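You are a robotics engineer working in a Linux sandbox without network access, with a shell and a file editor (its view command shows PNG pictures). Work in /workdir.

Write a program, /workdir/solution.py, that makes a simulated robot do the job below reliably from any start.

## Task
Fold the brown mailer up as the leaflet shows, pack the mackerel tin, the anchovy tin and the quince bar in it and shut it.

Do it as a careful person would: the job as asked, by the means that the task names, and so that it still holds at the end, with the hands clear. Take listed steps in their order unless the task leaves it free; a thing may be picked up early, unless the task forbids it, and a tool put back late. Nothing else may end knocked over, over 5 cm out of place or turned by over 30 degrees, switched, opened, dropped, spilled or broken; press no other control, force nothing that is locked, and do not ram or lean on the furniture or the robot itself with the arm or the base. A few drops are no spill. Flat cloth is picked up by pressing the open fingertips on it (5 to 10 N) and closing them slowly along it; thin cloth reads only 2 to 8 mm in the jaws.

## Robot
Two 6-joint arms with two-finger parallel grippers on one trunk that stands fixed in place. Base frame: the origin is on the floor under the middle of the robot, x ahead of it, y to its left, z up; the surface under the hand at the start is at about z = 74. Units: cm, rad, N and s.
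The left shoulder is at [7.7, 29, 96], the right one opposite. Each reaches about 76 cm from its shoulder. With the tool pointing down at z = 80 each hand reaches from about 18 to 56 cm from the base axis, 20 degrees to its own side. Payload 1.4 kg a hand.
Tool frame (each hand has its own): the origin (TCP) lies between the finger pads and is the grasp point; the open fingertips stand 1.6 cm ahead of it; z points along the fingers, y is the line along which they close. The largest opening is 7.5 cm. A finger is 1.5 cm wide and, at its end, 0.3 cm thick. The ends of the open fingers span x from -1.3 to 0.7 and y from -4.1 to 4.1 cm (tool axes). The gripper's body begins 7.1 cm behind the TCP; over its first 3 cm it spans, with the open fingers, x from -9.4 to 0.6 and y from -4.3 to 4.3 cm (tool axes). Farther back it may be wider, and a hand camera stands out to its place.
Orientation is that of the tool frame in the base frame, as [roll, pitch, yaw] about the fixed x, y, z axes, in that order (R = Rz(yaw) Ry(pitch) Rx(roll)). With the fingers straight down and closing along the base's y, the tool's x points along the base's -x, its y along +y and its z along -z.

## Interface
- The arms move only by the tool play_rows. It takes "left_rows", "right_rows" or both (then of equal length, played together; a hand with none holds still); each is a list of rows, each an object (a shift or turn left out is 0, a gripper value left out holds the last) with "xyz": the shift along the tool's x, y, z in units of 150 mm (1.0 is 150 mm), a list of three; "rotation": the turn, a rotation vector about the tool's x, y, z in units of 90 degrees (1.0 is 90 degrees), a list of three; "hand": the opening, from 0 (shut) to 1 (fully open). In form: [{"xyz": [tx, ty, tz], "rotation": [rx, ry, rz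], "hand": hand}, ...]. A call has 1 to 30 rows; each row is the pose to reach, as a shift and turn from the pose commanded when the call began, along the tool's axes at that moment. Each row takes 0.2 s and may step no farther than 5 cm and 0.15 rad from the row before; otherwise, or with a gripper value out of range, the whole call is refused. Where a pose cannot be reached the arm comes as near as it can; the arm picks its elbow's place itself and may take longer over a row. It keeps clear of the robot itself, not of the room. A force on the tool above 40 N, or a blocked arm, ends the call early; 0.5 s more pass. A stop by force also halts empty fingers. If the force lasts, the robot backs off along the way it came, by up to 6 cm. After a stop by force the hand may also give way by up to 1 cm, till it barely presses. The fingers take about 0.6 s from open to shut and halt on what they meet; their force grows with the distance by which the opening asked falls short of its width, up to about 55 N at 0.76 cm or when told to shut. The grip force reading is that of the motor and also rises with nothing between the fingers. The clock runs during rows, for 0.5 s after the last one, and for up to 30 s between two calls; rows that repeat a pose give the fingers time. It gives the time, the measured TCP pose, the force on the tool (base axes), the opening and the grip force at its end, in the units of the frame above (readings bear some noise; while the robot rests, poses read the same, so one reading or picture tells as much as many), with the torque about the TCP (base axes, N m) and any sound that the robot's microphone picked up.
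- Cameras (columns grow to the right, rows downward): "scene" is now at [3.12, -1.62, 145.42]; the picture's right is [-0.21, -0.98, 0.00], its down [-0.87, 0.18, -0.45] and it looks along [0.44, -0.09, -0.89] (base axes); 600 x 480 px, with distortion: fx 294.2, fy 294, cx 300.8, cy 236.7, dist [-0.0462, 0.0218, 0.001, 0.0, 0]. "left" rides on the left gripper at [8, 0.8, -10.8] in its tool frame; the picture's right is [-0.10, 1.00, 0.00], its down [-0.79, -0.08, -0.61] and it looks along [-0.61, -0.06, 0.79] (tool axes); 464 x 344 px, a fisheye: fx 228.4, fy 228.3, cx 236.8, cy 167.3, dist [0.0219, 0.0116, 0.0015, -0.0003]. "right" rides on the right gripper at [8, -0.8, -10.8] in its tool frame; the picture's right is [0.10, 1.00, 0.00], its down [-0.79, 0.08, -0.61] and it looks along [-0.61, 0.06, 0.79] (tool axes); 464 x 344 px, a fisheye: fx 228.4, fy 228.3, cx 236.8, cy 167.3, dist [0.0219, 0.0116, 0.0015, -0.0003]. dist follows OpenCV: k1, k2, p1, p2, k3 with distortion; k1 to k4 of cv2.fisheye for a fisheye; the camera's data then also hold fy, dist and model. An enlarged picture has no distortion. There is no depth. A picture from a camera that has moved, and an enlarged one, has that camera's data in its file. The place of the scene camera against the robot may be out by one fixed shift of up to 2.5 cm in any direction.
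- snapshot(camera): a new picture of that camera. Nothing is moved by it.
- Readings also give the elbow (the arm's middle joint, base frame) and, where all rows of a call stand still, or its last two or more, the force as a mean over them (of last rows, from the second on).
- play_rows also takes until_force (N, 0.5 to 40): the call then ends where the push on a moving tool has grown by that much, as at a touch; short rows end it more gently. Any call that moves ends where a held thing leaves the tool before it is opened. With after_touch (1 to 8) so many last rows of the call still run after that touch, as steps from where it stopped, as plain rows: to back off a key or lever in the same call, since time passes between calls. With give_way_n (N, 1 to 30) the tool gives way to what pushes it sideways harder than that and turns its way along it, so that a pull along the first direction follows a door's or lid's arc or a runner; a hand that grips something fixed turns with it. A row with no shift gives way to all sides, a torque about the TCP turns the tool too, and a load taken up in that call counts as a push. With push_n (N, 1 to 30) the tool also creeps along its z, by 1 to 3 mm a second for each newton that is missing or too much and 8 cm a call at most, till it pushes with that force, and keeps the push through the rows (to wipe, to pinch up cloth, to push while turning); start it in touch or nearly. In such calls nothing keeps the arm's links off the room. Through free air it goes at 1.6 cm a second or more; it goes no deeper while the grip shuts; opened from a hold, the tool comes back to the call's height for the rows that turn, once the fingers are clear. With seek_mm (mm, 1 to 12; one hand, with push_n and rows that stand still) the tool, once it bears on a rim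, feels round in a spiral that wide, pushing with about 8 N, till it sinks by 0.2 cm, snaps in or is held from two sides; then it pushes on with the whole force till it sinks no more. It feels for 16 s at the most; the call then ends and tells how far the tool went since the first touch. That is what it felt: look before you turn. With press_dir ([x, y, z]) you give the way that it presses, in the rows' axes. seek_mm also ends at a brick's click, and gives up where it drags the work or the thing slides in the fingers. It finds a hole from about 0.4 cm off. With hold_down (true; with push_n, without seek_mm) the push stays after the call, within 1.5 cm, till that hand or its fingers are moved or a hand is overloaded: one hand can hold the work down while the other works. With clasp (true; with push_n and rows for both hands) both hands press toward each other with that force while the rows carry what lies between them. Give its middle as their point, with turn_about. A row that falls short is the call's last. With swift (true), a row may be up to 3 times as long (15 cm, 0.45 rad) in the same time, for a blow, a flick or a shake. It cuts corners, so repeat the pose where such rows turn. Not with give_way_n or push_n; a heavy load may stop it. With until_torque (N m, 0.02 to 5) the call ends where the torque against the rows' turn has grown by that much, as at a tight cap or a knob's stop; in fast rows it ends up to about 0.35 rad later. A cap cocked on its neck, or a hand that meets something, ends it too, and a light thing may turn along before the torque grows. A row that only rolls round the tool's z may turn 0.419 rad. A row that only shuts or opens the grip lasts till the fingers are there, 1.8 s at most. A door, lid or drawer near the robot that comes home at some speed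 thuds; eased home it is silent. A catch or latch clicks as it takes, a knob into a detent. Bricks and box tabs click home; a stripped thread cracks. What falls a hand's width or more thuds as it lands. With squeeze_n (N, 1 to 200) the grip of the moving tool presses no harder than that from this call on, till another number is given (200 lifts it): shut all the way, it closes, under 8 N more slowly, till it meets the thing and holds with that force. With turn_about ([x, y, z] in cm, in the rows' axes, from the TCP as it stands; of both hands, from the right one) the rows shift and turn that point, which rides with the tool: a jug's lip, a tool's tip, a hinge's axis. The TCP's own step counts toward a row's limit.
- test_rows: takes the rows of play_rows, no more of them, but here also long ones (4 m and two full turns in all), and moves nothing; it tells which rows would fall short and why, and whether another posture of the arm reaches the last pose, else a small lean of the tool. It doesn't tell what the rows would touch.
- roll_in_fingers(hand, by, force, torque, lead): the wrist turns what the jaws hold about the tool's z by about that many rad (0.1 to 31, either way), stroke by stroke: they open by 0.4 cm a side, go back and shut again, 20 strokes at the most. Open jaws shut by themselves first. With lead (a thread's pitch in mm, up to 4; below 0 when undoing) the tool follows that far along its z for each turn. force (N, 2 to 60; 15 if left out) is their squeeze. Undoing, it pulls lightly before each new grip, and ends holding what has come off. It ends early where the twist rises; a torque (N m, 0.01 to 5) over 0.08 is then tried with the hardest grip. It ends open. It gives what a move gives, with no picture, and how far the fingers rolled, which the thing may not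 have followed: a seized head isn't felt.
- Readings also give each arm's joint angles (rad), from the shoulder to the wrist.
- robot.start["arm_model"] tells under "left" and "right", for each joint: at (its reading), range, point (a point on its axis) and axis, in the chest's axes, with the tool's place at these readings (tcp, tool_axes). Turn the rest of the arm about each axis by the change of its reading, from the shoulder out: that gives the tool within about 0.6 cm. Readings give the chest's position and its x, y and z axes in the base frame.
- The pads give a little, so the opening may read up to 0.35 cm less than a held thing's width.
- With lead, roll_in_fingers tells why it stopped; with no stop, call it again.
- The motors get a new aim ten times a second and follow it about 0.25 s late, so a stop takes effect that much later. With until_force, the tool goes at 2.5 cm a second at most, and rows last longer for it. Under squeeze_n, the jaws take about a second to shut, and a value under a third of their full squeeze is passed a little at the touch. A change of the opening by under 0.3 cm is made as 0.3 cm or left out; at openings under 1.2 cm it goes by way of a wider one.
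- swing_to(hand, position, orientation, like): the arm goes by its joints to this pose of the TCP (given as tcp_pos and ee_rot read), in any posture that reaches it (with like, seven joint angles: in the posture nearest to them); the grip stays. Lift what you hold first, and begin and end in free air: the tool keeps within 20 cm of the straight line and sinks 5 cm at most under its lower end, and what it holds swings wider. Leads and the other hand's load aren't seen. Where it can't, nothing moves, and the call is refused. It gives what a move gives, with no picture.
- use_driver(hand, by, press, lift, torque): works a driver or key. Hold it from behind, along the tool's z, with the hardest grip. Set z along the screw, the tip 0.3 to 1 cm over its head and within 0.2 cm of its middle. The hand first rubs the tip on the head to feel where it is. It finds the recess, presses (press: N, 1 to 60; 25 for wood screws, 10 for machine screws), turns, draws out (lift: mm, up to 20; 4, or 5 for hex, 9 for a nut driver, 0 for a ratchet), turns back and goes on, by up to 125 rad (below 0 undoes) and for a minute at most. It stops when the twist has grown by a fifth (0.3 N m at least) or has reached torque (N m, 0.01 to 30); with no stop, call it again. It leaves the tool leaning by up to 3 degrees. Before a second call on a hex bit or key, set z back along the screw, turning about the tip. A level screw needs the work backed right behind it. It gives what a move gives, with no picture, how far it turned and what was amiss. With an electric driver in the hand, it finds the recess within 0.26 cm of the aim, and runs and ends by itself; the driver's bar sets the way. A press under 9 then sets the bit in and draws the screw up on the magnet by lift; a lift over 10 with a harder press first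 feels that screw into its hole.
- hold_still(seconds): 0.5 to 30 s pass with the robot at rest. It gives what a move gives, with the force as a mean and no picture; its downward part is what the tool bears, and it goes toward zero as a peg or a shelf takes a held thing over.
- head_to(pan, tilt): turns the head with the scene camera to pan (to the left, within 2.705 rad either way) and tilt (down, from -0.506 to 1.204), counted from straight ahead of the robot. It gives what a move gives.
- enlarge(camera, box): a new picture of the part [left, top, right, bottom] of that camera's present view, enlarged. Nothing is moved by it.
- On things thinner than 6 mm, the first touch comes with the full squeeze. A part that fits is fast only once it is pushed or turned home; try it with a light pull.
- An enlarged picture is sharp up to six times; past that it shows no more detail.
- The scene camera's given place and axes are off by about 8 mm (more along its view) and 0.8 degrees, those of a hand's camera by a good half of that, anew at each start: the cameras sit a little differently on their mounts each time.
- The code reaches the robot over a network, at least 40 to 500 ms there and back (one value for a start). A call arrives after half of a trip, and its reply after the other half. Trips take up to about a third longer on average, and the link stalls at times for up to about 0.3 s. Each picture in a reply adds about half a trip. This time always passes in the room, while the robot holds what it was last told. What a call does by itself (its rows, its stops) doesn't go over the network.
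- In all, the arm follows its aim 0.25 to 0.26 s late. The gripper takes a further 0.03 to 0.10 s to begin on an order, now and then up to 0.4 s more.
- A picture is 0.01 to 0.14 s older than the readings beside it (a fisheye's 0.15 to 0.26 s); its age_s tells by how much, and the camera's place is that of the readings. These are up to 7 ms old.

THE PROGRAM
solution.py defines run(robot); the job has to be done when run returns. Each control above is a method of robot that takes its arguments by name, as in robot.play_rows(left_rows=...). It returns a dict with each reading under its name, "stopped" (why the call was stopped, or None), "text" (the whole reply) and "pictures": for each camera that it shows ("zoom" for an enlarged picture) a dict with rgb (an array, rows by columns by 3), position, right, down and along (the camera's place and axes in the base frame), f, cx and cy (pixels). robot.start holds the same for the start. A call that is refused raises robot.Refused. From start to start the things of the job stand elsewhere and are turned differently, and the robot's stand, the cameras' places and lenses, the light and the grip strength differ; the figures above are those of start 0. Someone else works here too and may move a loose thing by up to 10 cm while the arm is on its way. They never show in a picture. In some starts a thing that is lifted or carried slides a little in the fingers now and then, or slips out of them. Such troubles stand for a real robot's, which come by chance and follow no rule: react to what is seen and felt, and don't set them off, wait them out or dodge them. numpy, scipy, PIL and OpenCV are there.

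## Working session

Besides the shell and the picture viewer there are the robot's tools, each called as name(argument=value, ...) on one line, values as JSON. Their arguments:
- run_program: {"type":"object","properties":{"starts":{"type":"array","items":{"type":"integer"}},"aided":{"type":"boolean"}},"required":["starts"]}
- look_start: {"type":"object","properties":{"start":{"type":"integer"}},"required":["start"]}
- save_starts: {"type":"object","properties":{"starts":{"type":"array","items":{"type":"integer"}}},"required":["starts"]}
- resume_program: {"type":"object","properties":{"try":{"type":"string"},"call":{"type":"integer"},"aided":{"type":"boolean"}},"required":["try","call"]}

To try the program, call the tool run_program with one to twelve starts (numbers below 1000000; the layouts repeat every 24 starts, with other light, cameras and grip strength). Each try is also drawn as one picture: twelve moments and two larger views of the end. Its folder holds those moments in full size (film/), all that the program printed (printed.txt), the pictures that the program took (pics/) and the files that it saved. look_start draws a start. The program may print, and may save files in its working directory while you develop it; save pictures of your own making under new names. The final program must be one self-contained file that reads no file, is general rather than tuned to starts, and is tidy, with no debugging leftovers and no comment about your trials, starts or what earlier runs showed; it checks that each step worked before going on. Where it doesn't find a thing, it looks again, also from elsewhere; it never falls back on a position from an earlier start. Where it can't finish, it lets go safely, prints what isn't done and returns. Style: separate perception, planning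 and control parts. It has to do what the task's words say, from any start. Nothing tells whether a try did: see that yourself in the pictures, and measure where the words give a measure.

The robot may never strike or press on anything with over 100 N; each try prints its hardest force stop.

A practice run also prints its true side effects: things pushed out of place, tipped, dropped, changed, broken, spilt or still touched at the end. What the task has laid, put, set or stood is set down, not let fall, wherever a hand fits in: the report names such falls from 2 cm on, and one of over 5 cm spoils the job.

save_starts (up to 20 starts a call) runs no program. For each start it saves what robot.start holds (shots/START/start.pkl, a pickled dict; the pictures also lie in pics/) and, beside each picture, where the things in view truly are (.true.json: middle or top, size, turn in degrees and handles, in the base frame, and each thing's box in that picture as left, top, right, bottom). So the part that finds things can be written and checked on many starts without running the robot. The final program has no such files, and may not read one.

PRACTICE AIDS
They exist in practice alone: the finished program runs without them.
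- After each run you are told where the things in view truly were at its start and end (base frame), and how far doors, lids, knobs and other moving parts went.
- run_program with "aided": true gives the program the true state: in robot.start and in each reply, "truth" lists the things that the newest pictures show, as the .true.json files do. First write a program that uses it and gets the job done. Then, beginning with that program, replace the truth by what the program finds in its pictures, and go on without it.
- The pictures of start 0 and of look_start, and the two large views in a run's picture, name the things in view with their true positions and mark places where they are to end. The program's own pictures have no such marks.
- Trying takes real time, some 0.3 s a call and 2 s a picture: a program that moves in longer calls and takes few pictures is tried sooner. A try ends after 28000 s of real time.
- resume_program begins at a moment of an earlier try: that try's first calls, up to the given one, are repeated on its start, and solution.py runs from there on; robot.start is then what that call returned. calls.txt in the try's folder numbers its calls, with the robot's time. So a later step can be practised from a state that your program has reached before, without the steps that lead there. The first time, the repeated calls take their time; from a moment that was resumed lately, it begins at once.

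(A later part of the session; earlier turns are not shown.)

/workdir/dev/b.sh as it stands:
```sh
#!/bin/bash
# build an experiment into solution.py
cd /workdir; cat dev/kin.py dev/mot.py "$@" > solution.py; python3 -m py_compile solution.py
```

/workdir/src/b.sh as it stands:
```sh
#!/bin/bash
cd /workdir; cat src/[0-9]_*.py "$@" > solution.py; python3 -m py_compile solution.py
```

```bash
cd /workdir && cat src/5_job.py; cat dev/log.py; cat dev/lg
```

```text
class Job:
    """The steps in their order. Each is checked by a look and tried again if it has not worked."""

    # Where the goods are set down in the box: x, y and the height of what they lie on.
    SPOTS = {MACKEREL: (-3.3, 0.8, CARD), ANCHOVY: (3.7, 0.8, CARD), QUINCE: (-3.3, 0.8, CARD + MACKEREL.height)}

    def __init__(self, robot):
        self.arms = Arms(robot)
        self.eyes = Eyes(self.arms)
        self.mailer = None
        self.places = {}
        self.unsure = ()

    def achieve(self, what, is_done, action, creases=(), tries=3):
        """Repeats an action until it shows as done. `creases` are those that it may leave at any angle."""
        self.unsure = creases
        for attempt in itertools.count():
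            if is_done():
                return
            if attempt == tries:
                raise Mishap(f'could not {what}')
            try:
                action(attempt)
            except Mishap as mishap:
                print(f'Trying to {what}: {mishap}.')
                self.arms.withdraw()
                if self.mailer:
                    self.look()

    def look(self, expected=(), pose=None):
        """Brings what is known of the mailer up to date, and gives its pose."""
        moved = {} if pose is None else dict(zip(('x', 'y', 'yaw'), pose))
        self.mailer = self.eyes.follow_mailer(self.mailer.but({**dict(expected), **moved}), self.unsure)
        return self.mailer.pose

    def lies_at(self, goal, distance=2.0, angle=5.0):
        return math.dist(self.mailer.pose[:2], goal[:2]) < distance and abs(wrap(self.mailer['yaw'] - goal[2])) < angle

    def let_go(self, *hands):
        for hand in hands:
            self.arms.run(plan_let_go(hand, self.arms.aims[hand]))
        self.arms.run(plan_rest(*hands))

    # ---- Getting ready

    def stand_ready(self):
        for hand in SIDE:
            self.arms.swing(hand, rest_aim(hand))
        self.eyes.turn_head()

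    def get_ready(self):
        self.stand_ready()
        self.achieve('measure the arms', lambda: self.mailer, self.calibrate)
        self.achieve('lay the blank ready', lambda: not self.goods_in_the_way() and self.lies_at(FLAT_POSE, 1.6),
                     self.make_room, tries=28)

    def calibrate(self, _):
        self.mailer = self.eyes.calibrate()

    def goods_in_the_way(self):
        self.places = {good: self.eyes.find_good(good) for good in GOODS}
        return [good for good in GOODS if not out_of_the_way(self.places[good])]

    def make_room(self, attempt):
        """Parks the nearest good that is in the way or, once there is none, slides the blank."""
        waiting = [good for good in GOODS if not out_of_the_way(self.places[good])]
        if waiting:
            self.park(min(waiting, key=lambda good: reach_to(self.places[good])))
        else:
            self.arms.run(plan_slide_blank(self.mailer.pose, FLAT_POSE, min(6 + attempt / 2, 12)), plan_rest())
        self.look(pose=self.eyes.find_blank().pose)

    # ---- The goods

    def others_than(self, good):
        return [place for other, place in self.places.items() if other != good]

    def park(self, good):
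        place, others = self.places[good], self.others_than(good)
        hand = hand_for(place)
        if grip_on(hand, place) is None:
            self.arms.run(plan_slide(hand, good, place, parking_place(place, self.mailer, others)))
        else:
            grip = self.pick_up(hand, good, LEANS)
            goal = np.append(parking_place(place, self.mailer, others, grip[3]), grip[3])
            self.arms.run(plan_carry(hand, good, grip, goal, others), plan_set_down(hand, good, grasp_aim(goal)))
        self.arms.run(plan_rest(hand))

    def pick_up(self, hand, good, leans):
        """Grasps a good, after a last look with the hand's camera, and gives the grip."""
        place = self.places[good]
        for _ in range(3):
            grip = None if place is None else grip_on(hand, place, leans)
            if grip is None:
                break
            self.arms.run(plan_approach(hand, grip))
            place = self.eyes.good_near(good, grip, hand)
            if place is not None and math.dist(place[:2], grip[:2]) < 2 and abs(wrap(2 * (place[2] - grip[2]))) < 24:
                grip[:3] = *place[:2], grip[2] + wrap(2 * (place[2] - grip[2])) / 2
                self.arms.run(plan_grasp(hand, good, grip))
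                return grip
        raise Mishap(f'the {good.name} is no longer where it was seen')

    def packed(self, good):
        """Looks for a good, first in the box, and tells whether it lies there."""
        frame = Frame(self.mailer.pose)
        place = self.eyes.good_near(good, frame.point(*self.SPOTS[good]), floor=self.SPOTS[good][2])
        self.places[good] = self.eyes.find_good(good) if place is None else place
        x, y, _ = frame.local(on_table(self.places[good]))
        return abs(x) < 8 and abs(y) < 5

    def put_in(self, good):
        hand = hand_for(self.places[good])
        if grip_on(hand, self.places[good], [PACKING_LEAN]) is None:
            self.park(good)
            return
        spot = np.array(self.SPOTS[good])
        if good == QUINCE:
            spot[0] = Frame(self.mailer.pose).local(on_table(self.places[MACKEREL]))[0]
        grip = self.pick_up(hand, good, [PACKING_LEAN])
        self.arms.run(plan_carry(hand, good, grip, beside_box(hand, self.mailer.pose), self.others_than(good)))
        self.arms.run(plan_into_box(hand, good, self.look(), spot), plan_rest(hand))
        self.look()

    def pack(self):
        for good in GOODS:
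            self.achieve(f'pack the {good.name}', lambda: self.packed(good), lambda _: self.put_in(good), tries=12)

    # ---- Folding

    def raise_front_wall(self, attempt):
        pose = self.mailer.pose
        self.arms.run(plan_lift_front_edge(pose, attempt))
        self.arms.run(plan_take_front_edge(pose, self.arms.aims['right']))
        self.arms.run(plan_fold_front_wall(self.look({'front': 55, 'back': 15})))
        self.slide_box('left', self.look({'front': 85}), LID_POSE)

    def raise_back_wall(self, attempt):
        angle = self.mailer['back']
        if angle < 40:
            if not self.arms.holds('left', FRONT_WALL):
                self.arms.run(plan_grip_front('left', Frame(self.mailer.pose, 'left'), self.mailer['front'], 85, 3, 0))
            self.arms.run(plan_reach_under_lid(self.look()), plan_let_go('left', self.arms.aims['left'], 2.3, 5.5))
        self.arms.run(plan_hold_base(self.mailer.pose, 5 if angle < 40 else 25))
        self.arms.run(plan_fold_back_wall(self.look({'front': 65}), angle, attempt, self.arms.aims['left']), plan_rest())
        self.look({'back': 86, 'left back ear': -14, 'right back ear': -14})

    def slide_box(self, hand, pose, goal):
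        self.arms.run(plan_slide_box(hand, self.arms.aims[hand], pose, goal))
        self.look({'front': 85}, goal)

    def turn_box(self, _):
        hand, goal = ('right', WORK_POSE) if self.lies_at(WORK_POSE, 15, 45) else ('left', HALFWAY_POSE)
        self.arms.run(plan_grip_front(hand, Frame(self.mailer.pose, 'left'), self.mailer['front'], 85, tilt=0),)
        self.arms.run(plan_slide_box(hand, self.arms.aims[hand], self.mailer.pose, goal))
        self.let_go(hand)
        self.look({'front': 83}, goal)

    def fold_ears(self, side, ends):
        frame = Frame(self.mailer.pose, side)
        self.arms.run(plan_press(frame.far, base_hold(frame), 11),
                      *(plan_fold_ear(frame, end, self.mailer[end]) for end in ends),
                      plan_rest(frame.near), plan_lift_off(frame.far, base_hold(frame), 12), plan_rest(frame.far))
        self.look({f'{side} {end} ear': 87 for end in ends})

    def open_ears(self, side):
        return [end for end in ('back', 'front') if self.mailer[f'{side} {end} ear'] < 70]

    def side_locked(self, side):
        return abs(self.mailer[f'{side} outer'] - 90) < 8 and self.mailer[f'{side} top'] + self.mailer[f'{side} inner'] > 165

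    def side_bend(self, side):
        return sum(self.mailer[f'{side} {part}'] for part in ('outer', 'top', 'inner'))

    def hold_front(self, side):
        """The far hand takes the front wall, unless it has it, and holds it upright. Gives the frame."""
        frame = Frame(self.mailer.pose, side)
        if not self.arms.holds(frame.far, FRONT_WALL):
            self.arms.run(plan_grip_front(frame.far, frame, self.mailer['front'], press=8))
            self.look({'front': 88})
        return Frame(self.mailer.pose, side)

    def lift_side(self, side):
        self.arms.run(plan_lift_side(self.hold_front(side)), plan_rest(side))
        self.look({f'{side} outer': 14})

    def roll_side(self, side):
        frame, clicks = self.hold_front(side), self.arms.clicks
        if self.side_bend(side) - self.mailer[f'{side} outer'] > 45:
            self.arms.run(plan_regain_side(frame, self.mailer[f'{side} outer']))
        else:
            if not self.side_locked(frame.far) and self.side_bend(side) < 28:
                self.arms.run(plan_right_wall(frame, 'back', self.mailer['back']))
            self.arms.run(plan_turn_side_over(frame))
        self.arms.run(plan_roll_side_down(frame))
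        for count, squeeze in enumerate((14, 12, 16, 12, 16, 10)):
            if self.arms.clicks >= clicks + 2:
                break
            if count == 3 and not self.side_locked(frame.far):
                # A back wall that leans outward lifts its ear into the fold.
                self.let_go(frame.far)
                self.arms.run(plan_right_wall(Frame(self.mailer.pose, frame.far), 'back', 80), plan_rest(frame.far),
                              plan_grip_front(frame.far, frame, 87, press=15))
            self.arms.run(plan_lock_side(frame, squeeze))
        self.arms.run(plan_leave_side(frame), plan_rest(side))
        self.look({'front': 90, 'back': 90, f'{side} outer': 90, f'{side} top': 80, f'{side} inner': 99})
        if self.side_locked(side):
            if self.arms.clicks < clicks + 2:
                self.arms.run(plan_press_ridge(Frame(self.mailer.pose, side)), plan_rest(side))
            self.let_go(frame.far)
            self.look()

    def fold(self):
        self.achieve('raise the front wall', lambda: self.mailer['front'] > 60, self.raise_front_wall, ('front', 'back'), 5)
        self.achieve('raise the back wall', lambda: self.mailer['back'] > 82, self.raise_back_wall, ('front', 'back'), 4)
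        self.achieve('turn the box', lambda: self.lies_at(WORK_POSE), self.turn_box, ('front', 'back'), 5)
        for side in ('left', 'right'):
            self.achieve(f'fold the {side} ears in', lambda: not self.open_ears(side),
                         lambda _: self.fold_ears(side, self.open_ears(side)),
                         ('front', 'back', f'{side} front ear', f'{side} back ear'))
        for side in ('right', 'left'):
            creases = 'front', 'back', f'{side} outer', f'{side} top', f'{side} inner'
            self.achieve(f'lift the {side} wall', lambda: self.side_bend(side) > 6, lambda _: self.lift_side(side), creases[:3])
            self.achieve(f'lock the {side} wall', lambda: self.side_locked(side), lambda _: self.roll_side(side), creases, 4)

    # ---- Shutting

    def fold_left_wing(self, _):
        frame = Frame(self.mailer.pose, 'left')
        self.arms.run(plan_hold_packed_box(frame))
        if self.mailer['left wing'] < 88:
            self.arms.run(plan_fold_wing(frame), plan_leave_wing(frame), plan_rest('left'))
        self.arms.run(plan_slide_box('right', self.arms.aims['right'], self.mailer.pose, SHUTTING_POSE))
        self.let_go('right')
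        self.look({'left wing': 100}, SHUTTING_POSE)

    def shut_lid(self, _):
        frame = Frame(self.mailer.pose)
        self.arms.run(plan_hold_packed_box(frame), plan_fold_wing(frame), plan_take_lid(frame))
        self.arms.run(plan_lower_lid(frame, self.arms.aims['left']))
        frame = Frame(self.look({'right wing': 172, 'lid': 77}))
        self.arms.run(plan_crease_flap(frame, self.mailer['lid']))
        frame = Frame(self.look({'lid': 52, 'flap': 33}))
        self.arms.run(plan_tuck_flap(frame, self.mailer['lid']), plan_press_lid_home(frame), plan_rest())
        self.look({'lid': 90, 'flap': 90, 'left wing': 100, 'right wing': 100})

    def shut(self):
        self.achieve('fold the left wing', lambda: self.mailer['left wing'] >= 88 and self.lies_at(SHUTTING_POSE),
                     self.fold_left_wing, ('left wing', 'lid'), 4)
        self.achieve('shut the lid', lambda: self.mailer['lid'] > 85 and self.mailer['flap'] > 80, self.shut_lid,
                     ('lid', 'flap', 'left wing', 'right wing'))

    def carry_out(self):
        stages = {'laying out the work': self.get_ready, 'folding the mailer': self.fold,
                  'packing the goods': self.pack, 'shutting the lid': self.shut}
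        for index, stage in enumerate(stages.values()):
            try:
                stage()
            except Mishap as mishap:
                print(f'Stopped: {mishap}. Not done: {", ".join(list(stages)[index:])}.')
                self.arms.withdraw()
                return
        print('The mailer is folded, packed and shut.')


def run(robot):
    Job(robot).carry_out()


# ---------------- development add-on: logging, checkpoints, oracle
import pickle, os, sys, time, copy
np.set_printoptions(precision=2, suppress=True, linewidth=200)
TRUE={'front':'front wall','back':'back wall','lid':'lid','flap':'tuck flap'}
for s_ in SIDE: TRUE.update({s_+' front ear':s_+' front ear',s_+' back ear':s_+' back ear',s_+' wing':s_+' lid wing',s_+' outer':s_+' outer wall',s_+' top':s_+' wall top',s_+' inner':s_+' inner wall'})
AB={n:{'front':'F','back':'B','lid':'Ld','flap':'Tk'}.get(n) or ''.join(w[0] for w in n.split()) for n in TRUE}
class D: T={}; n=0; last={}; out=None; looks=0; film=None; job=None; noise=0.; rng=np.random.default_rng(0); pic=None; tag=''
def vs(v,n=1): return ','.join(f'{x:.{n}f}' for x in v)
def log(*a):
    if D.out is None: D.out=open('log.txt','w')
    D.out.write(' '.join(map(str,a))+'\n'); D.out.flush()
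_print=print
def print(*a): log('!!',*a); _print(D.n,*a)
def is_local(arms): return getattr(type(arms.robot),'local',0)
def keep(r):
    for t in r.get('truth') or []: D.T[t['name'].replace('brown mailer ','')]=t
def true_mailer():
    if 'brown mailer' not in D.T: return None
    t=D.T['brown mailer']; return Mailer({n:D.T[k]['now'] for n,k in TRUE.items() if k in D.T},x=t['centre'][0],y=t['centre'][1],yaw=t['yaw'],tilt=-t['tilt'],z=t['centre'][2]-74.15)
def changes(m,last):
    s=''
    if m is None: return s
    now=np.array([m['x'],m['y'],m['z'],m['yaw']/4,m['tilt']/4])
    if abs(now-last.get('box',0)).max()>.29: last['box']=now; s+=f"box {vs(now[:2])},{m['yaw']:.0f} "+(f"z{m['z']:.1f} t{m['tilt']:.0f} " if abs(m['tilt'])>1 else '')
    for n,a in AB.items():
        if abs(m[n]-last.get(n,0))>2.5: last[n]=m[n]; s+=f"{a}={m[n]:.0f} "
    return s
_call,_play,_look,_achieve,_picture=Arms.call,Arms.play,Job.look,Job.achieve,Eyes.picture
def call(self,name,**k):
    D.n+=1; r=_call(self,name,**k); keep(r)
    if r.get('heard'): log('   heard',r['heard'])
    if r.get('stopped'): log('   stop',r['stopped'][:90])
    if 'out of reach' in r['text']: log('   ',[l for l in r['text'].split('\n') if 'out of reach' in l][0][:220])
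    if name in('snapshot','enlarge') and not is_local(self): D.pic=r['pictures']['zoom' if name=='enlarge' else k['camera']]
    return r
def state(arms,tag,hands=()):
    m=true_mailer(); s=f'{D.n} {tag} '+changes(m,D.last); m=m or (D.job and D.job.mailer)
    for g in GOODS:
        if g.name in D.T:
            t=D.T[g.name]; now=np.array([*t['centre'],t['yaw']/8,t['tilt']/8])
            if abs(now-D.last.get(g,0)).max()>.5: D.last[g]=now; s+=f"{g.name[0]}:{vs(now[:3]-(0,0,74))},{t['yaw']:.0f}"+(f" t{t['tilt']} " if t['tilt']>2 else ' ')
    for h in hands if m else ():
        fr=Frame(m.pose); a=arms.aims[h]; p,R=arms.errors[h].true_pose(arms.joints(h)); p=p+R@a.tool_point
        s+=f"|{h[0]} {vs(fr.local(p))}"
        if np.linalg.norm(p-a.point)>.6: s+=f" d{vs(fr.axes.T@(p-a.point))}"
        s+=f" w{arms.opening(h)} " if .02<arms.opening(h)<7.3 else ' '
    if is_local(arms):
        s+='  '+arms.robot.touched()
        if D.film: arms.robot.view(f'{D.n} {tag}'[:30],**D.film)
    log(s)
def run_(self,*plans):
    for plan in plans:
        for i,move in enumerate(plan):
            try: self.play(move)
            finally: state(self,f"{getattr(plan,'__name__','plan_move')[5:]}{i}",move.paths)
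def record(kind,arms,**k):
    if is_local(arms): return
    os.makedirs('rec',exist_ok=True); p=dict(D.pic); p['rgb']=cv2.imencode('.png',np.asarray(p['rgb']))[1]
    pickle.dump(dict(k,pic=p,truth=copy.deepcopy(D.T),joints={h:arms.joints(h) for h in SIDE},opening={h:arms.opening(h) for h in SIDE},read={h:arms.read_pose(h) for h in SIDE},
                     errors={h:e.__dict__ for h,e in arms.errors.items()},correction=D.job.eyes.correction,tag=D.tag),open(f'rec/{D.n:04d}_{kind}.pkl','wb'))
D.skip=None; D.until=None; D.ckdir='rec'
class Done(Exception): pass
def achieve(self,what,*a,**k):
    if D.skip and what!=D.skip: return
    if D.until and D.until in what and not D.skip: raise Done
    D.skip=None; D.job=self; D.tag=what; A=self.arms; log(f"== {what} (call {D.n}, {A.readings['clock']:.0f}s)"); os.makedirs(D.ckdir,exist_ok=True)
    pickle.dump(dict(n=D.n,T=D.T,mailer=self.mailer and dict(self.mailer),places={g.name:p for g,p in self.places.items()},errors={h:e.__dict__ for h,e in A.errors.items()},commanded=A.commanded,sim=is_local(A) and A.robot,
          aims={h:x.__dict__ for h,x in A.aims.items()},correction=self.eyes.correction,readings={k:v for k,v in A.readings.items() if k!='pictures'},what=what),open(f"{D.ckdir}/ck{what.replace(' ','_') if is_local(A) else D.n}.pkl",'wb'))
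    return _achieve(self,what,*a,**k)
def resume(robot,path):
    d=pickle.load(open(path,'rb')); robot=robot or d['sim']
    class R: start=d['readings']
    job=D.job=Job(R()); A=job.arms; A.robot=robot; D.n=d['n']; D.T=d['T']; job.mailer=Mailer(d['mailer']); job.places={g:d['places'][g.name] for g in GOODS if g.name in d['places']}
    A.errors={h:ArmErrors(**e) for h,e in d['errors'].items()}; A.commanded=d['commanded']; A.aims={h:Aim(**x) for h,x in d['aims'].items()}; job.eyes.correction=d['correction']; D.skip=d['what']
    if not is_local(A): job.eyes.wide=job.eyes.picture('snapshot',camera='scene')
    job.stand_ready=lambda:None; log(changes(true_mailer(),D.last))
    return job
Arms.call,Arms.run,Job.achieve=call,run_,achieve
_follow,_near,_find_good,_find_blank,_calibrate=Eyes.follow_mailer,Eyes.good_near,Eyes.find_good,Eyes.find_blank,Eyes.calibrate
def true_place(g): t=D.T[g.name]; return np.array([*t['centre'][:2],t['yaw']])
def follow(self,expected,unsure):
    if D.oracle:
        if is_local(self.arms): self.arms.call('snapshot')
        else: self.mailer_view(expected,unsure)
        m=true_mailer(); m=m.but({k:m[k]+D.noise*D.rng.normal()*s for k,s in dict(x=.15,y=.15,yaw=.7,front=2,back=1,lid=2).items()})
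    else: m=_follow(self,expected,unsure)
    t=true_mailer()
    if not D.oracle: log('   seen',changes(m,{**t,'box':np.array([t['x'],t['y'],t['z'],m['yaw']/4+wrap(t['yaw']-m['yaw'])/4,t['tilt']/4])} if t else D.last))
    record('mailer',self.arms,expected=dict(expected),unsure=unsure,found=dict(m)); return m
def near(self,good,place,hand=None,floor=0.):
    if is_local(self.arms):
        self.arms.call('snapshot'); p=true_place(good); return p if math.dist(p[:2],place[:2])<12 else None
    p=_near(self,good,place,hand,floor); record('good',self.arms,good=good.name,near=place,hand=hand,floor=floor,found=p)
    if p is not None and good.name in D.T:
        e=p-true_place(good); e[2]=wrap(2*e[2])/2
        if hand or abs(e/(1,1,10)).max()>.6: log('   good',good.name[0],hand,'err',vs(e))
    elif hand or floor: log('   good',good.name[0],hand,None if p is None else vs(p))
    return p
def calibrate(self):
    m=_calibrate(self); log('   cal',vs(m.pose,2),true_mailer() and vs(true_mailer().pose,2),*[vs(np.degrees(e.offsets))+' '+vs(e.shift) for e in self.arms.errors.values()],vs(self.correction)); return m
Eyes.follow_mailer,Eyes.good_near,Eyes.calibrate=follow,near,calibrate
D.oracle='fit_mailer' not in globals()
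def go_local():
    global LID_AND_WING
    D.oracle=True; LID_AND_WING=('lid with its wing',.29,1.6)
    Eyes.find_good=lambda s,g:true_place(g); Eyes.find_blank=Eyes.calibrate=lambda s:true_mailer(); Eyes.turn_head=lambda s,pan=0:None
#!/bin/bash
# dev/lg run from to : log lines of calls from..to
f=$(ls /workdir/runs/$1/log.txt 2>/dev/null || echo /workdir/tmp/L$1.txt)
awk -v a=$2 -v b=$3 '{if($1~/^[0-9]+$/)n=$1; if(n>=a&&n<=b)print}' $f | grep -Ev "^[0-9]+ [a-z_]+[0-9] ( ?\|[lr] [-0-9.,]+( w[0-9.]+)? ?)+$" | sed 's/ *$//' | cut -c1-${4:-165}
```

```bash
cd /workdir && src/b.sh dev/log.py && python -c "import solution" && cat dev/recs.py dev/ed.py
```

```text
import sys,glob,pickle,cv2,numpy as np; sys.path[:0]=['/workdir']
import solution as S
def load(f):
    d=pickle.load(open(f,'rb')); p=d['pic']; p['rgb']=cv2.imdecode(p['rgb'],1); S.D.T=d['truth']; d['true']=S.true_mailer(); d['name']=f.split('/')[-3].replace('_start','s')+':'+f.split('/')[-1][:4].lstrip('0'); return d
def view(d):
    v=S.View(d['pic']); v.place=S.nudged(v.place,d['correction'])
    for h in S.SIDE:
        e=S.ArmErrors(**d['errors'][h]); c,r=S.arm_spheres(h,d['joints'][h]+e.offsets,d['opening'][h]); v.cover(c+e.shift,r)
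    return v
def draw(img,v,m,col):
    for (R,t),p in zip(zip(*m.placements()),S.PANELS.values()):
        c=np.column_stack([p.outline,np.zeros(len(p.outline))])@R.T+t
        cv2.polylines(img,[np.int32(v.pixels(c)*16)],True,col,1,cv2.LINE_AA,4)
def sheet(ims,cols,size,path='/workdir/tmp/m.png'):
    ims=[cv2.resize(i,size,interpolation=cv2.INTER_AREA) for i in ims]; ims+=[ims[0]*0]*(-len(ims)%cols)
    cv2.imwrite(path,np.vstack([np.hstack(ims[i:i+cols]) for i in range(0,len(ims),cols)])[...,::-1])
import glob
def rep(old,new,n=1):
    for f in sorted(glob.glob('/workdir/src/[0-9]_*.py'))+['/workdir/dev/log.py']:
        s=open(f).read()
        if old in s:
            assert n is None or s.count(old)==n,(f,s.count(old),old); open(f,'w').write(s.replace(old,new)); return
    raise KeyError(old)
def put(new,after=None):
    """replace the def/class that `new` starts with (same indent), or insert it after the def `after`"""
    import re
    new=new.strip('\n')+'\n'; ind,kind,name=re.match(r'(?:\s*@.*\n)?( *)(def|class) (\w+)',new).groups()
    for f in sorted(glob.glob('/workdir/src/[0-9]_*.py')):
        s=open(f).read(); m=re.search(rf'^(?:{ind}@.*\n)?{ind}(?:def|class) {after or name}\b.*\n(?:\n*{ind} +.*\n)*',s,re.M)
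        if m: open(f,'w').write(s[:m.end()]+('\n' if ind else '\n\n')+new+s[m.end():] if after else s[:m.start()]+new+s[m.end():]); return
    raise KeyError(name)
def drop(name):
    import re
    for f in sorted(glob.glob('/workdir/src/[0-9]_*.py')):
        s=open(f).read(); m=re.search(rf'^( *)def {name}\b.*\n(?:\n*\1 +.*\n)*\n*',s,re.M)
        if m: open(f,'w').write(s[:m.start()]+s[m.end():]); return
    raise KeyError(name)
```

run_program(starts=[50,55,61,66], aided=true)

```text
start 50: the program ran to its end; ended at 822 s after 371 calls; force stops 0; side effects: none; picture: runs/086_start50/film.png
truly, at the start (base frame, cm): brown mailer middle [46.0, 16.4, 74.1], turned -152.0 degrees; mackerel tin middle [61.7, 40.3, 75.0], turned 116.0 degrees; brown mailer inside top [46.2, 16.0, 74.3], turned -152.0 degrees; anchovy tin middle [46.6, 51.0, 74.9], turned -124.0 degrees; quince bar middle [43.6, -31.6, 74.9], turned -51.0 degrees; brown mailer right inner wall middle [28.1, 6.6, 74.1], turned to -0.0 degrees (shut 90.0, open 0.0); brown mailer right wall top middle [31.1, 8.3, 74.1], turned to -0.0 degrees (shut 90.0, open 0.0); brown mailer right outer wall middle [34.1, 9.9, 74.1], turned to -0.0 degrees (shut 90.0, open 0.0); brown mailer right back ear middle [39.2, 2.0, 74.1], turned to 0.0 degrees (shut 90.0, open 0.0); brown mailer right front ear middle [30.2, 18.5, 74.1], turned to -0.0 degrees (shut 90.0, open 0.0); brown mailer right lid wing middle [44.9, -5.9, 74.1], turned to 0.0 degrees (shut 90.0, open 0.0); brown mailer front wall middle [41.5, 24.7, 74.1], turned to 0.0 degrees (shut 90.0, open 0.0); brown mailer left front ear middle [52.8, 30.8, 74.1], turned to -0.0 degrees (shut 90.0, open 0.0); brown mailer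 back wall middle [50.6, 7.9, 74.1], turned to -0.0 degrees (shut 90.0, open 0.0); brown mailer lid middle [55.0, -0.3, 74.1], turned to -0.0 degrees (shut 90.0, open 0.0); brown mailer left outer wall middle [57.9, 22.8, 74.1], turned to 0.0 degrees (shut 90.0, open 0.0)
truly, at the end (base frame, cm): brown mailer middle [49.4, -10.4, 74.1], turned -56.0 degrees; mackerel tin middle [47.4, -7.5, 75.3], turned -147.0 degrees; anchovy tin middle [51.9, -13.6, 75.2], turned -148.0 degrees; quince bar middle [47.9, -8.0, 77.2], turned 32.0 degrees; brown mailer tuck flap middle [44.0, -14.0, 88.7], turned to 8.3 degrees (shut 90.0, open 0.0); brown mailer front wall middle [44.1, -14.0, 77.3], turned to 89.7 degrees (shut 90.0, open 0.0); brown mailer right lid wing middle [54.0, -17.8, 82.1], turned to 102.8 degrees (shut 90.0, open 0.0); brown mailer right wall top middle [55.0, -18.7, 80.5], turned to 81.3 degrees (shut 90.0, open 0.0); brown mailer right outer wall middle [55.2, -19.0, 77.3], turned to 89.6 degrees (shut 90.0, open 0.0); brown mailer right inner wall middle [54.8, -18.4, 77.5], turned to 98.0 degrees (shut 90.0, open 0.0); brown mailer lid middle [50.4, -9.8, 84.0], turned to 54.9 degrees (shut 90.0, open 0.0); brown mailer left lid wing middle [44.2, -3.1, 82.1], turned to 95.7 degrees (shut 90.0, open 0.0)
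truly, parts that move: brown mailer right inner wall turns from 90 (shut) to 0 (open) degrees: -0 at the start, -0 to 110.5 on the way, 98 at the end; brown mailer right wall top turns from 90 (shut) to 0 (open) degrees: -0 at the start, -0.1 to 99.4 on the way, 81.3 at the end; brown mailer right outer wall turns from 90 (shut) to 0 (open) degrees: -0 at the start, -1.5 to 90.4 on the way, 89.6 at the end; brown mailer right back ear turns from 90 (shut) to 0 (open) degrees: 0 at the start, -32.8 to 171.4 on the way, 89.6 at the end; brown mailer right front ear turns from 90 (shut) to 0 (open) degrees: -0 at the start, -30.2 to 172 on the way, 89.6 at the end; brown mailer right lid wing turns from 90 (shut) to 0 (open) degrees: 0 at the start, 0 to 172 on the way, 102.8 at the end; brown mailer front wall turns from 90 (shut) to 0 (open) degrees: 0 at the start, 0 to 149.9 on the way, 89.7 at the end; brown mailer left front ear turns from 90 (shut) to 0 (open) degrees: -0 at the start, -30.2 to 171.9 on the way, 89.6 at the end
355 Trying to shut the lid: the left fingers stand 0.0 cm apart, which does not fit the front wall.
363 Trying to shut the lid: the left fingers stand 0.0 cm apart, which does not fit the front wall.
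369 Stopped: could not shut the lid. Not done: shutting the lid.

start 55: the program ran to its end; ended at 978 s after 447 calls; force stops 0; side effects: none; picture: runs/086_start55/film.png
truly, at the start (base frame, cm): brown mailer middle [43.1, 2.7, 74.1], turned -58.0 degrees; mackerel tin middle [54.9, 34.9, 75.0], turned -45.0 degrees; brown mailer inside top [43.4, 2.9, 74.3], turned -58.0 degrees; anchovy tin middle [30.0, 48.7, 74.9], turned 98.0 degrees; quince bar middle [41.5, -27.9, 74.9], turned -51.0 degrees; brown mailer left inner wall middle [32.3, 20.0, 74.1], turned to 0.0 degrees (shut 90.0, open 0.0); brown mailer left wall top middle [34.1, 17.1, 74.1], turned to 0.0 degrees (shut 90.0, open 0.0); brown mailer left outer wall middle [35.9, 14.2, 74.1], turned to 0.0 degrees (shut 90.0, open 0.0); brown mailer left back ear middle [44.2, 18.6, 74.1], turned to 0.0 degrees (shut 90.0, open 0.0); brown mailer front wall middle [35.0, -2.3, 74.1], turned to 0.0 degrees (shut 90.0, open 0.0); brown mailer left front ear middle [28.3, 8.6, 74.1], turned to -0.0 degrees (shut 90.0, open 0.0); brown mailer left lid wing middle [53.1, 22.7, 74.1], turned to 0.0 degrees (shut 90.0, open 0.0); brown mailer right front ear middle [41.9, -13.2, 74.1], turned to -0.0 degrees (shut 90.0, open 0.0); brown mailer back wall middle [51.2, 7.8, 74.1], turned to -0.0 degrees (shut 90.0, open 0.0); brown mailer right outer wall middle [50.3, -8.7, 74.1], turned to 0.0 degrees (shut 90.0, open 0.0); brown mailer lid middle [59.1, 12.8, 74.1], turned to -0.0 degrees (shut 90.0, open 0.0)
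truly, at the end (base frame, cm): brown mailer middle [51.0, -10.6, 74.1], turned -59.0 degrees; mackerel tin middle [49.4, -8.0, 75.3], turned 34.0 degrees; anchovy tin middle [53.4, -14.3, 75.2], turned 31.0 degrees; quince bar middle [50.0, -8.3, 77.2], turned 30.0 degrees; brown mailer tuck flap middle [45.4, -13.8, 88.9], turned to 5.5 degrees (shut 90.0, open 0.0); brown mailer front wall middle [45.4, -13.8, 77.3], turned to 89.6 degrees (shut 90.0, open 0.0); brown mailer right lid wing middle [55.2, -18.2, 82.2], turned to 102.8 degrees (shut 90.0, open 0.0); brown mailer right wall top middle [56.1, -19.2, 80.5], turned to 81.2 degrees (shut 90.0, open 0.0); brown mailer right outer wall middle [56.2, -19.5, 77.3], turned to 89.6 degrees (shut 90.0, open 0.0); brown mailer right inner wall middle [55.9, -18.9, 77.5], turned to 98.1 degrees (shut 90.0, open 0.0); brown mailer lid middle [52.0, -10.0, 84.0], turned to 54.8 degrees (shut 90.0, open 0.0)
truly, parts that move: brown mailer left inner wall turns from 90 (shut) to 0 (open) degrees: 0 at the start, 0 to 108.6 on the way, 99.1 at the end; brown mailer left wall top turns from 90 (shut) to 0 (open) degrees: 0 at the start, 0 to 99.3 on the way, 80.2 at the end; brown mailer left outer wall turns from 90 (shut) to 0 (open) degrees: 0 at the start, 0 to 90.4 on the way, 89.6 at the end; brown mailer left back ear turns from 90 (shut) to 0 (open) degrees: 0 at the start, -29.2 to 172 on the way, 89.6 at the end; brown mailer front wall turns from 90 (shut) to 0 (open) degrees: 0 at the start, 0 to 149.4 on the way, 89.6 at the end; brown mailer left front ear turns from 90 (shut) to 0 (open) degrees: -0 at the start, -29 to 171.7 on the way, 89.6 at the end; brown mailer left lid wing turns from 90 (shut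) to 0 (open) degrees: 0 at the start, 0 to 172 on the way, 95.2 at the end; brown mailer right front ear turns from 90 (shut) to 0 (open) degrees: -0 at the start, -29 to 172 on the way, 89.6 at the end
153 Trying to raise the front wall: the left fingers stand 0.0 cm apart, which does not fit the front wall.
322 Trying to pack the mackerel tin: the left fingers stand 0.0 cm apart, which does not fit the mackerel tin.
431 Trying to shut the lid: the left fingers stand 0.0 cm apart, which does not fit the front wall.
439 Trying to shut the lid: the left fingers stand 0.0 cm apart, which does not fit the front wall.
445 Stopped: could not shut the lid. Not done: shutting the lid.

start 61: the program ran to its end; ended at 956 s after 431 calls; force stops 1, the hardest at 40 N; side effects: none; picture: runs/086_start61/film.png
truly, at the start (base frame, cm): brown mailer middle [48.6, 5.0, 74.1], turned -173.0 degrees; mackerel tin middle [52.2, 34.3, 75.0], turned -98.0 degrees; brown mailer inside top [48.6, 4.6, 74.3], turned -173.0 degrees; anchovy tin middle [30.5, 42.4, 74.9], turned -60.0 degrees; quince bar middle [37.5, -32.6, 74.9], turned 41.0 degrees; brown mailer right back ear middle [36.9, -5.9, 74.1], turned to 0.0 degrees (shut 90.0, open 0.0); brown mailer right lid wing middle [39.4, -15.3, 74.1], turned to 0.0 degrees (shut 90.0, open 0.0); brown mailer right wall top middle [31.7, 3.0, 74.1], turned to 0.0 degrees (shut 90.0, open 0.0); brown mailer right inner wall middle [28.3, 2.6, 74.1], turned to 0.0 degrees (shut 90.0, open 0.0); brown mailer right outer wall middle [35.2, 3.4, 74.1], turned to 0.0 degrees (shut 90.0, open 0.0); brown mailer back wall middle [49.7, -4.5, 74.1], turned to -0.0 degrees (shut 90.0, open 0.0); brown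 mailer lid middle [50.8, -13.8, 74.1], turned to 0.0 degrees (shut 90.0, open 0.0); brown mailer right front ear middle [34.7, 12.8, 74.1], turned to -0.0 degrees (shut 90.0, open 0.0); brown mailer tuck flap middle [51.9, -22.8, 74.1], turned to -0.0 degrees (shut 90.0, open 0.0); brown mailer front wall middle [47.5, 14.4, 74.1], turned to 0.0 degrees (shut 90.0, open 0.0); brown mailer left lid wing middle [62.3, -12.6, 74.1], turned to 0.0 degrees (shut 90.0, open 0.0)
truly, at the end (base frame, cm): brown mailer middle [50.9, -9.8, 74.1], turned -58.0 degrees; mackerel tin middle [49.0, -7.0, 75.3], turned -150.0 degrees; anchovy tin middle [53.3, -13.4, 75.2], turned 30.0 degrees; quince bar middle [49.4, -7.4, 77.2], turned 32.0 degrees; brown mailer tuck flap middle [45.3, -13.3, 88.6], turned to 6.8 degrees (shut 90.0, open 0.0); brown mailer front wall middle [45.4, -13.1, 77.3], turned to 89.8 degrees (shut 90.0, open 0.0); brown mailer right lid wing middle [55.2, -17.3, 82.1], turned to 102.8 degrees (shut 90.0, open 0.0); brown mailer right wall top middle [56.2, -18.3, 80.5], turned to 81.0 degrees (shut 90.0, open 0.0); brown mailer right outer wall middle [56.3, -18.6, 77.3], turned to 89.6 degrees (shut 90.0, open 0.0); brown mailer right inner wall middle [56.0, -18.0, 77.5], turned to 98.3 degrees (shut 90.0, open 0.0); brown mailer lid middle [51.8, -9.2, 83.9], turned to 55.5 degrees (shut 90.0, open 0.0)
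truly, parts that move: brown mailer right back ear turns from 90 (shut) to 0 (open) degrees: 0 at the start, -33.6 to 169.5 on the way, 89.6 at the end; brown mailer right lid wing turns from 90 (shut) to 0 (open) degrees: 0 at the start, 0 to 172 on the way, 102.8 at the end; brown mailer right wall top turns from 90 (shut) to 0 (open) degrees: 0 at the start, -0.1 to 99.4 on the way, 81 at the end; brown mailer right inner wall turns from 90 (shut) to 0 (open) degrees: 0 at the start, -0.1 to 110 on the way, 98.3 at the end; brown mailer right outer wall turns from 90 (shut) to 0 (open) degrees: 0 at the start, 0 to 90.4 on the way, 89.6 at the end; brown mailer back wall turns from 90 (shut) to 0 (open) degrees: -0 at the start, -0 to 150.8 on the way, 91 at the end; brown mailer lid turns from 90 (shut) to 0 (open) degrees: 0 at the start, -8.5 to 88.1 on the way, 55.5 at the end; brown mailer right front ear turns from 90 (shut) to 0 (open) degrees: -0 at the start, -30.9 to 172 on the way, 89.6 at the end
140 Trying to raise the front wall: the left fingers stand 0.0 cm apart, which does not fit the front wall.
175 Trying to raise the back wall: stopped in row 6 (left hand): the force on the tool passed its limit at 40 N (the readings are from after the stop); the commanded pose is now the measured one.
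325 Trying to pack the anchovy tin: the left fingers stand 0.0 cm apart, which does not fit the anchovy tin.
415 Trying to shut the lid: the left fingers stand 0.0 cm apart, which does not fit the front wall.
423 Trying to shut the lid: the left fingers stand 0.0 cm apart, which does not fit the front wall.
429 Stopped: could not shut the lid. Not done: shutting the lid.

start 66: the program ran to its end; ended at 869 s after 416 calls; force stops 0; side effects: none; picture: runs/086_start66/film.png
truly, at the start (base frame, cm): brown mailer middle [39.4, 1.6, 74.1], turned -79.0 degrees; mackerel tin middle [62.2, 29.5, 75.0], turned -73.0 degrees; brown mailer inside top [39.8, 1.7, 74.3], turned -79.0 degrees; anchovy tin middle [44.9, 38.9, 74.9], turned -102.0 degrees; quince bar middle [35.1, -29.4, 74.9], turned -10.0 degrees; brown mailer right front ear middle [32.5, -12.7, 74.1], turned to -0.0 degrees (shut 90.0, open 0.0); brown mailer left inner wall middle [35.7, 21.7, 74.1], turned to 0.0 degrees (shut 90.0, open 0.0); brown mailer left wall top middle [36.3, 18.3, 74.1], turned to 0.0 degrees (shut 90.0, open 0.0); brown mailer front wall middle [30.1, -0.1, 74.1], turned to 0.0 degrees (shut 90.0, open 0.0); brown mailer right outer wall middle [41.9, -11.6, 74.1], turned to 0.0 degrees (shut 90.0, open 0.0); brown mailer left outer wall middle [37.0, 14.9, 74.1], turned to 0.0 degrees (shut 90.0, open 0.0); brown mailer right wall top middle [42.5, -15.1, 74.1], turned to 0.0 degrees (shut 90.0, open 0.0); brown mailer left back ear middle [46.3, 16.0, 74.1], turned to 0.0 degrees (shut 90.0, open 0.0); brown mailer right inner wall middle [43.2, -18.4, 74.1], turned to 0.0 degrees (shut 90.0, open 0.0); brown mailer left front ear middle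 [27.8, 12.5, 74.1], turned to -0.0 degrees (shut 90.0, open 0.0); brown mailer right back ear middle [51.1, -9.3, 74.1], turned to 0.0 degrees (shut 90.0, open 0.0)
truly, at the end (base frame, cm): brown mailer middle [50.8, -11.2, 74.1], turned -56.0 degrees; mackerel tin middle [48.9, -8.6, 75.3], turned 37.0 degrees; anchovy tin middle [53.3, -15.0, 75.2], turned -152.0 degrees; quince bar middle [49.3, -8.9, 77.2], turned 32.0 degrees; brown mailer tuck flap middle [45.5, -14.7, 88.9], turned to 5.1 degrees (shut 90.0, open 0.0); brown mailer front wall middle [45.5, -14.7, 77.3], turned to 89.9 degrees (shut 90.0, open 0.0); brown mailer right lid wing middle [55.4, -18.5, 82.2], turned to 102.8 degrees (shut 90.0, open 0.0); brown mailer right wall top middle [56.4, -19.5, 80.5], turned to 80.8 degrees (shut 90.0, open 0.0); brown mailer right inner wall middle [56.2, -19.2, 77.5], turned to 98.5 degrees (shut 90.0, open 0.0); brown mailer right outer wall middle [56.6, -19.8, 77.3], turned to 89.6 degrees (shut 90.0, open 0.0); brown mailer lid middle [51.8, -10.5, 84.0], turned to 54.8 degrees (shut 90.0, open 0.0); brown mailer left lid wing middle [45.6, -3.8, 82.1], turned to 95.4 degrees (shut 90.0, open 0.0)
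truly, parts that move: brown mailer right front ear turns from 90 (shut) to 0 (open) degrees: -0 at the start, -29.2 to 172 on the way, 89.6 at the end; brown mailer left inner wall turns from 90 (shut) to 0 (open) degrees: 0 at the start, 0 to 99.5 on the way, 97 at the end; brown mailer left wall top turns from 90 (shut) to 0 (open) degrees: 0 at the start, 0 to 99.2 on the way, 82.3 at the end; brown mailer front wall turns from 90 (shut) to 0 (open) degrees: 0 at the start, 0 to 149.4 on the way, 89.9 at the end; brown mailer right outer wall turns from 90 (shut) to 0 (open) degrees: 0 at the start, 0 to 90.4 on the way, 89.6 at the end; brown mailer left outer wall turns from 90 (shut) to 0 (open) degrees: 0 at the start, 0 to 90.4 on the way, 89.6 at the end; brown mailer right wall top turns from 90 (shut) to 0 (open) degrees: 0 at the start, 0 to 98.8 on the way, 80.8 at the end; brown mailer left back ear turns from 90 (shut) to 0 (open) degrees: 0 at the start, -31 to 172 on the way, 89.6 at the end
400 Trying to shut the lid: the left fingers stand 0.0 cm apart, which does not fit the front wall.
408 Trying to shut the lid: the left fingers stand 0.0 cm apart, which does not fit the front wall.
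414 Stopped: could not shut the lid. Not done: shutting the lid.
```

```bash
cd /workdir && grep "^==" runs/086_start50/log.txt | tr '\n' ';'; echo; dev/lg 086_start50 318 350 200; dev/lg 086_start66 378 396 200
```

```text
== measure the arms (call 4, 5s);== lay the blank ready (call 61, 76s);== raise the front wall (call 112, 150s);== raise the back wall (call 132, 209s);== turn the box (call 146, 247s);== fold the left ears in (call 160, 283s);== fold the right ears in (call 172, 321s);== lift the right wall (call 184, 359s);== lock the right wall (call 195, 386s);== lift the left wall (call 217, 454s);== lock the left wall (call 228, 480s);== pack the mackerel tin (call 244, 527s);== pack the anchovy tin (call 271, 583s);== pack the quince bar (call 290, 622s);== fold the left wing (call 309, 660s);== shut the lid (call 322, 701s);
319 slide_box0 box 41.7,0.1,-80 m:41.1,3.6,1.3,-169 a:42.5,-3.2,1.2,-170 q:41.5,2.9,3.2,9 |r 3.6,-6.3,4.4 d0.1,-0.7,-0.1 w0.25
320 let_go0 |r 7.8,-6.0,11.8 d0.3,-0.4,-0.8 w3.26
== shut the lid (call 322, 701s)
326 fold_wing0 |r 13.1,8.9,10.4 d0.2,-0.3,-0.9
327 fold_wing1 box 41.7,0.1,-80 z0.2 t-2 Ld=9 rw=31 |r 12.4,3.8,10.4 d0.2,-0.5,-0.9 w3.92
328 fold_wing2 box 41.7,0.1,-80 Ld=-4 rw=141 |r 6.9,4.4,11.6 d0.5,0.4,0.3 w4.25
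329 fold_wing3 Ld=2 rw=172 |r 6.9,6.0,11.6 w0.58
330 take_lid0 |r 6.7,5.9,13.9 d0.8,-0.2,-0.7 w0.58
331 lower_lid0 |r 7.0,5.8,5.7 d0.8,-0.6,-0.7 w0.58
334 lower_lid3 Ld=77 |r 6.8,0.6,7.1 d0.5,0.0,-0.7 w0.58
337 crease_flap1 Tk=26 |l -1.5,-9.8,8.4
338 crease_flap2 Tk=10 |l -0.0,-6.0,9.4 d1.5,2.8,3.1
339 crease_flap3 |l -1.7,-10.1,10.1 d-0.2,-0.3,-0.8
340 crease_flap4 Ld=51 |r 6.8,6.2,5.5 d0.7,-0.4,-0.9 w0.58 |l -1.4,-6.0,18.2
342 tuck_flap0 Ld=56 Tk=20 |l -0.5,-2.2,13.2 d0.9,2.6,3.2 |r 6.9,5.6,4.9 d0.6,-0.8,-1.5 w0.63
343 tuck_flap1 box 41.2,0.3,-81 Ld=76 Tk=10 |l -1.0,-2.4,9.2 d0.3,2.7,2.7 |r 6.7,6.0,5.0 d0.3,-0.9,-1.4 w0.61
344 press_lid_home0 m:40.5,3.8,1.3,-169 a:41.8,-3.1,1.2,-171 q:40.9,3.0,3.2,9 |l -2.8,-2.7,12.4 |r 6.7,6.4,5.5 d0.3,-0.7,-1.0 w0.58
347 press_lid_home3 Ld=79 rw=103 |r 15.3,6.5,5.6 d0.1,-0.6,-0.8 w1.57 |l -3.3,5.0,6.9 d-0.6,-0.4,-0.3
349 press_lid_home5 Ld=88 |r 6.2,-3.1,6.6 d1.0,-0.2,0.1 |l -3.1,5.0,6.8
350 press_lid_home6 Tk=7 |l -6.2,5.1,11.7 d0.0,-0.2,-0.9
379 lower_lid3 Ld=76 |r 6.3,0.6,7.1 d0.1,0.0,-0.7 w0.58
382 crease_flap1 Tk=20 |l -1.5,-9.2,9.1 d0.0,0.7,0.4
383 crease_flap2 Tk=7 |l -0.6,-6.0,9.6 d0.9,2.8,3.0
384 crease_flap3 |l -1.8,-10.0,10.5 d-0.3,-0.2,-0.6
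385 crease_flap4 Ld=51 |r 6.3,6.2,5.6 d0.2,-0.3,-0.8 w0.58 |l -1.4,-6.0,18.3
387 tuck_flap0 box 42.3,0.0,-83 Ld=57 Tk=18 |l 0.1,-3.3,14.0 d1.6,1.7,3.9 |r 6.2,5.8,5.1 d0.1,-0.5,-1.4 w0.62
388 tuck_flap1 box 41.9,0.0,-83 Ld=75 Tk=8 |l -1.2,-2.5,9.6 d0.2,2.8,3.0 |r 6.1,6.0,5.1 d-0.0,-0.7,-1.4 w0.61
389 press_lid_home0 box 41.5,0.1,-82 |l -2.9,-2.7,12.5 |r 6.4,6.3,5.5 d-0.0,-0.6,-0.9 w0.58
391 press_lid_home2 |l -3.4,5.0,7.2 d-0.6,-0.2,0.0
392 press_lid_home3 Ld=81 rw=103 |r 15.2,6.8,5.7 d0.1,-0.2,-0.7 w1.48 |l -3.6,5.0,6.9 d-0.7,-0.2,-0.3
394 press_lid_home5 Ld=88 Tk=4 |r 6.0,-3.1,6.5 d0.9,-0.1,0.0 |l -3.3,5.0,6.9
395 press_lid_home6 |l -6.4,4.9,11.9 d-0.1,-0.3,-0.7
396 press_lid_home7 Ld=62 |r 8.6,-3.2,11.9 d0.0,-0.2,-0.7
```

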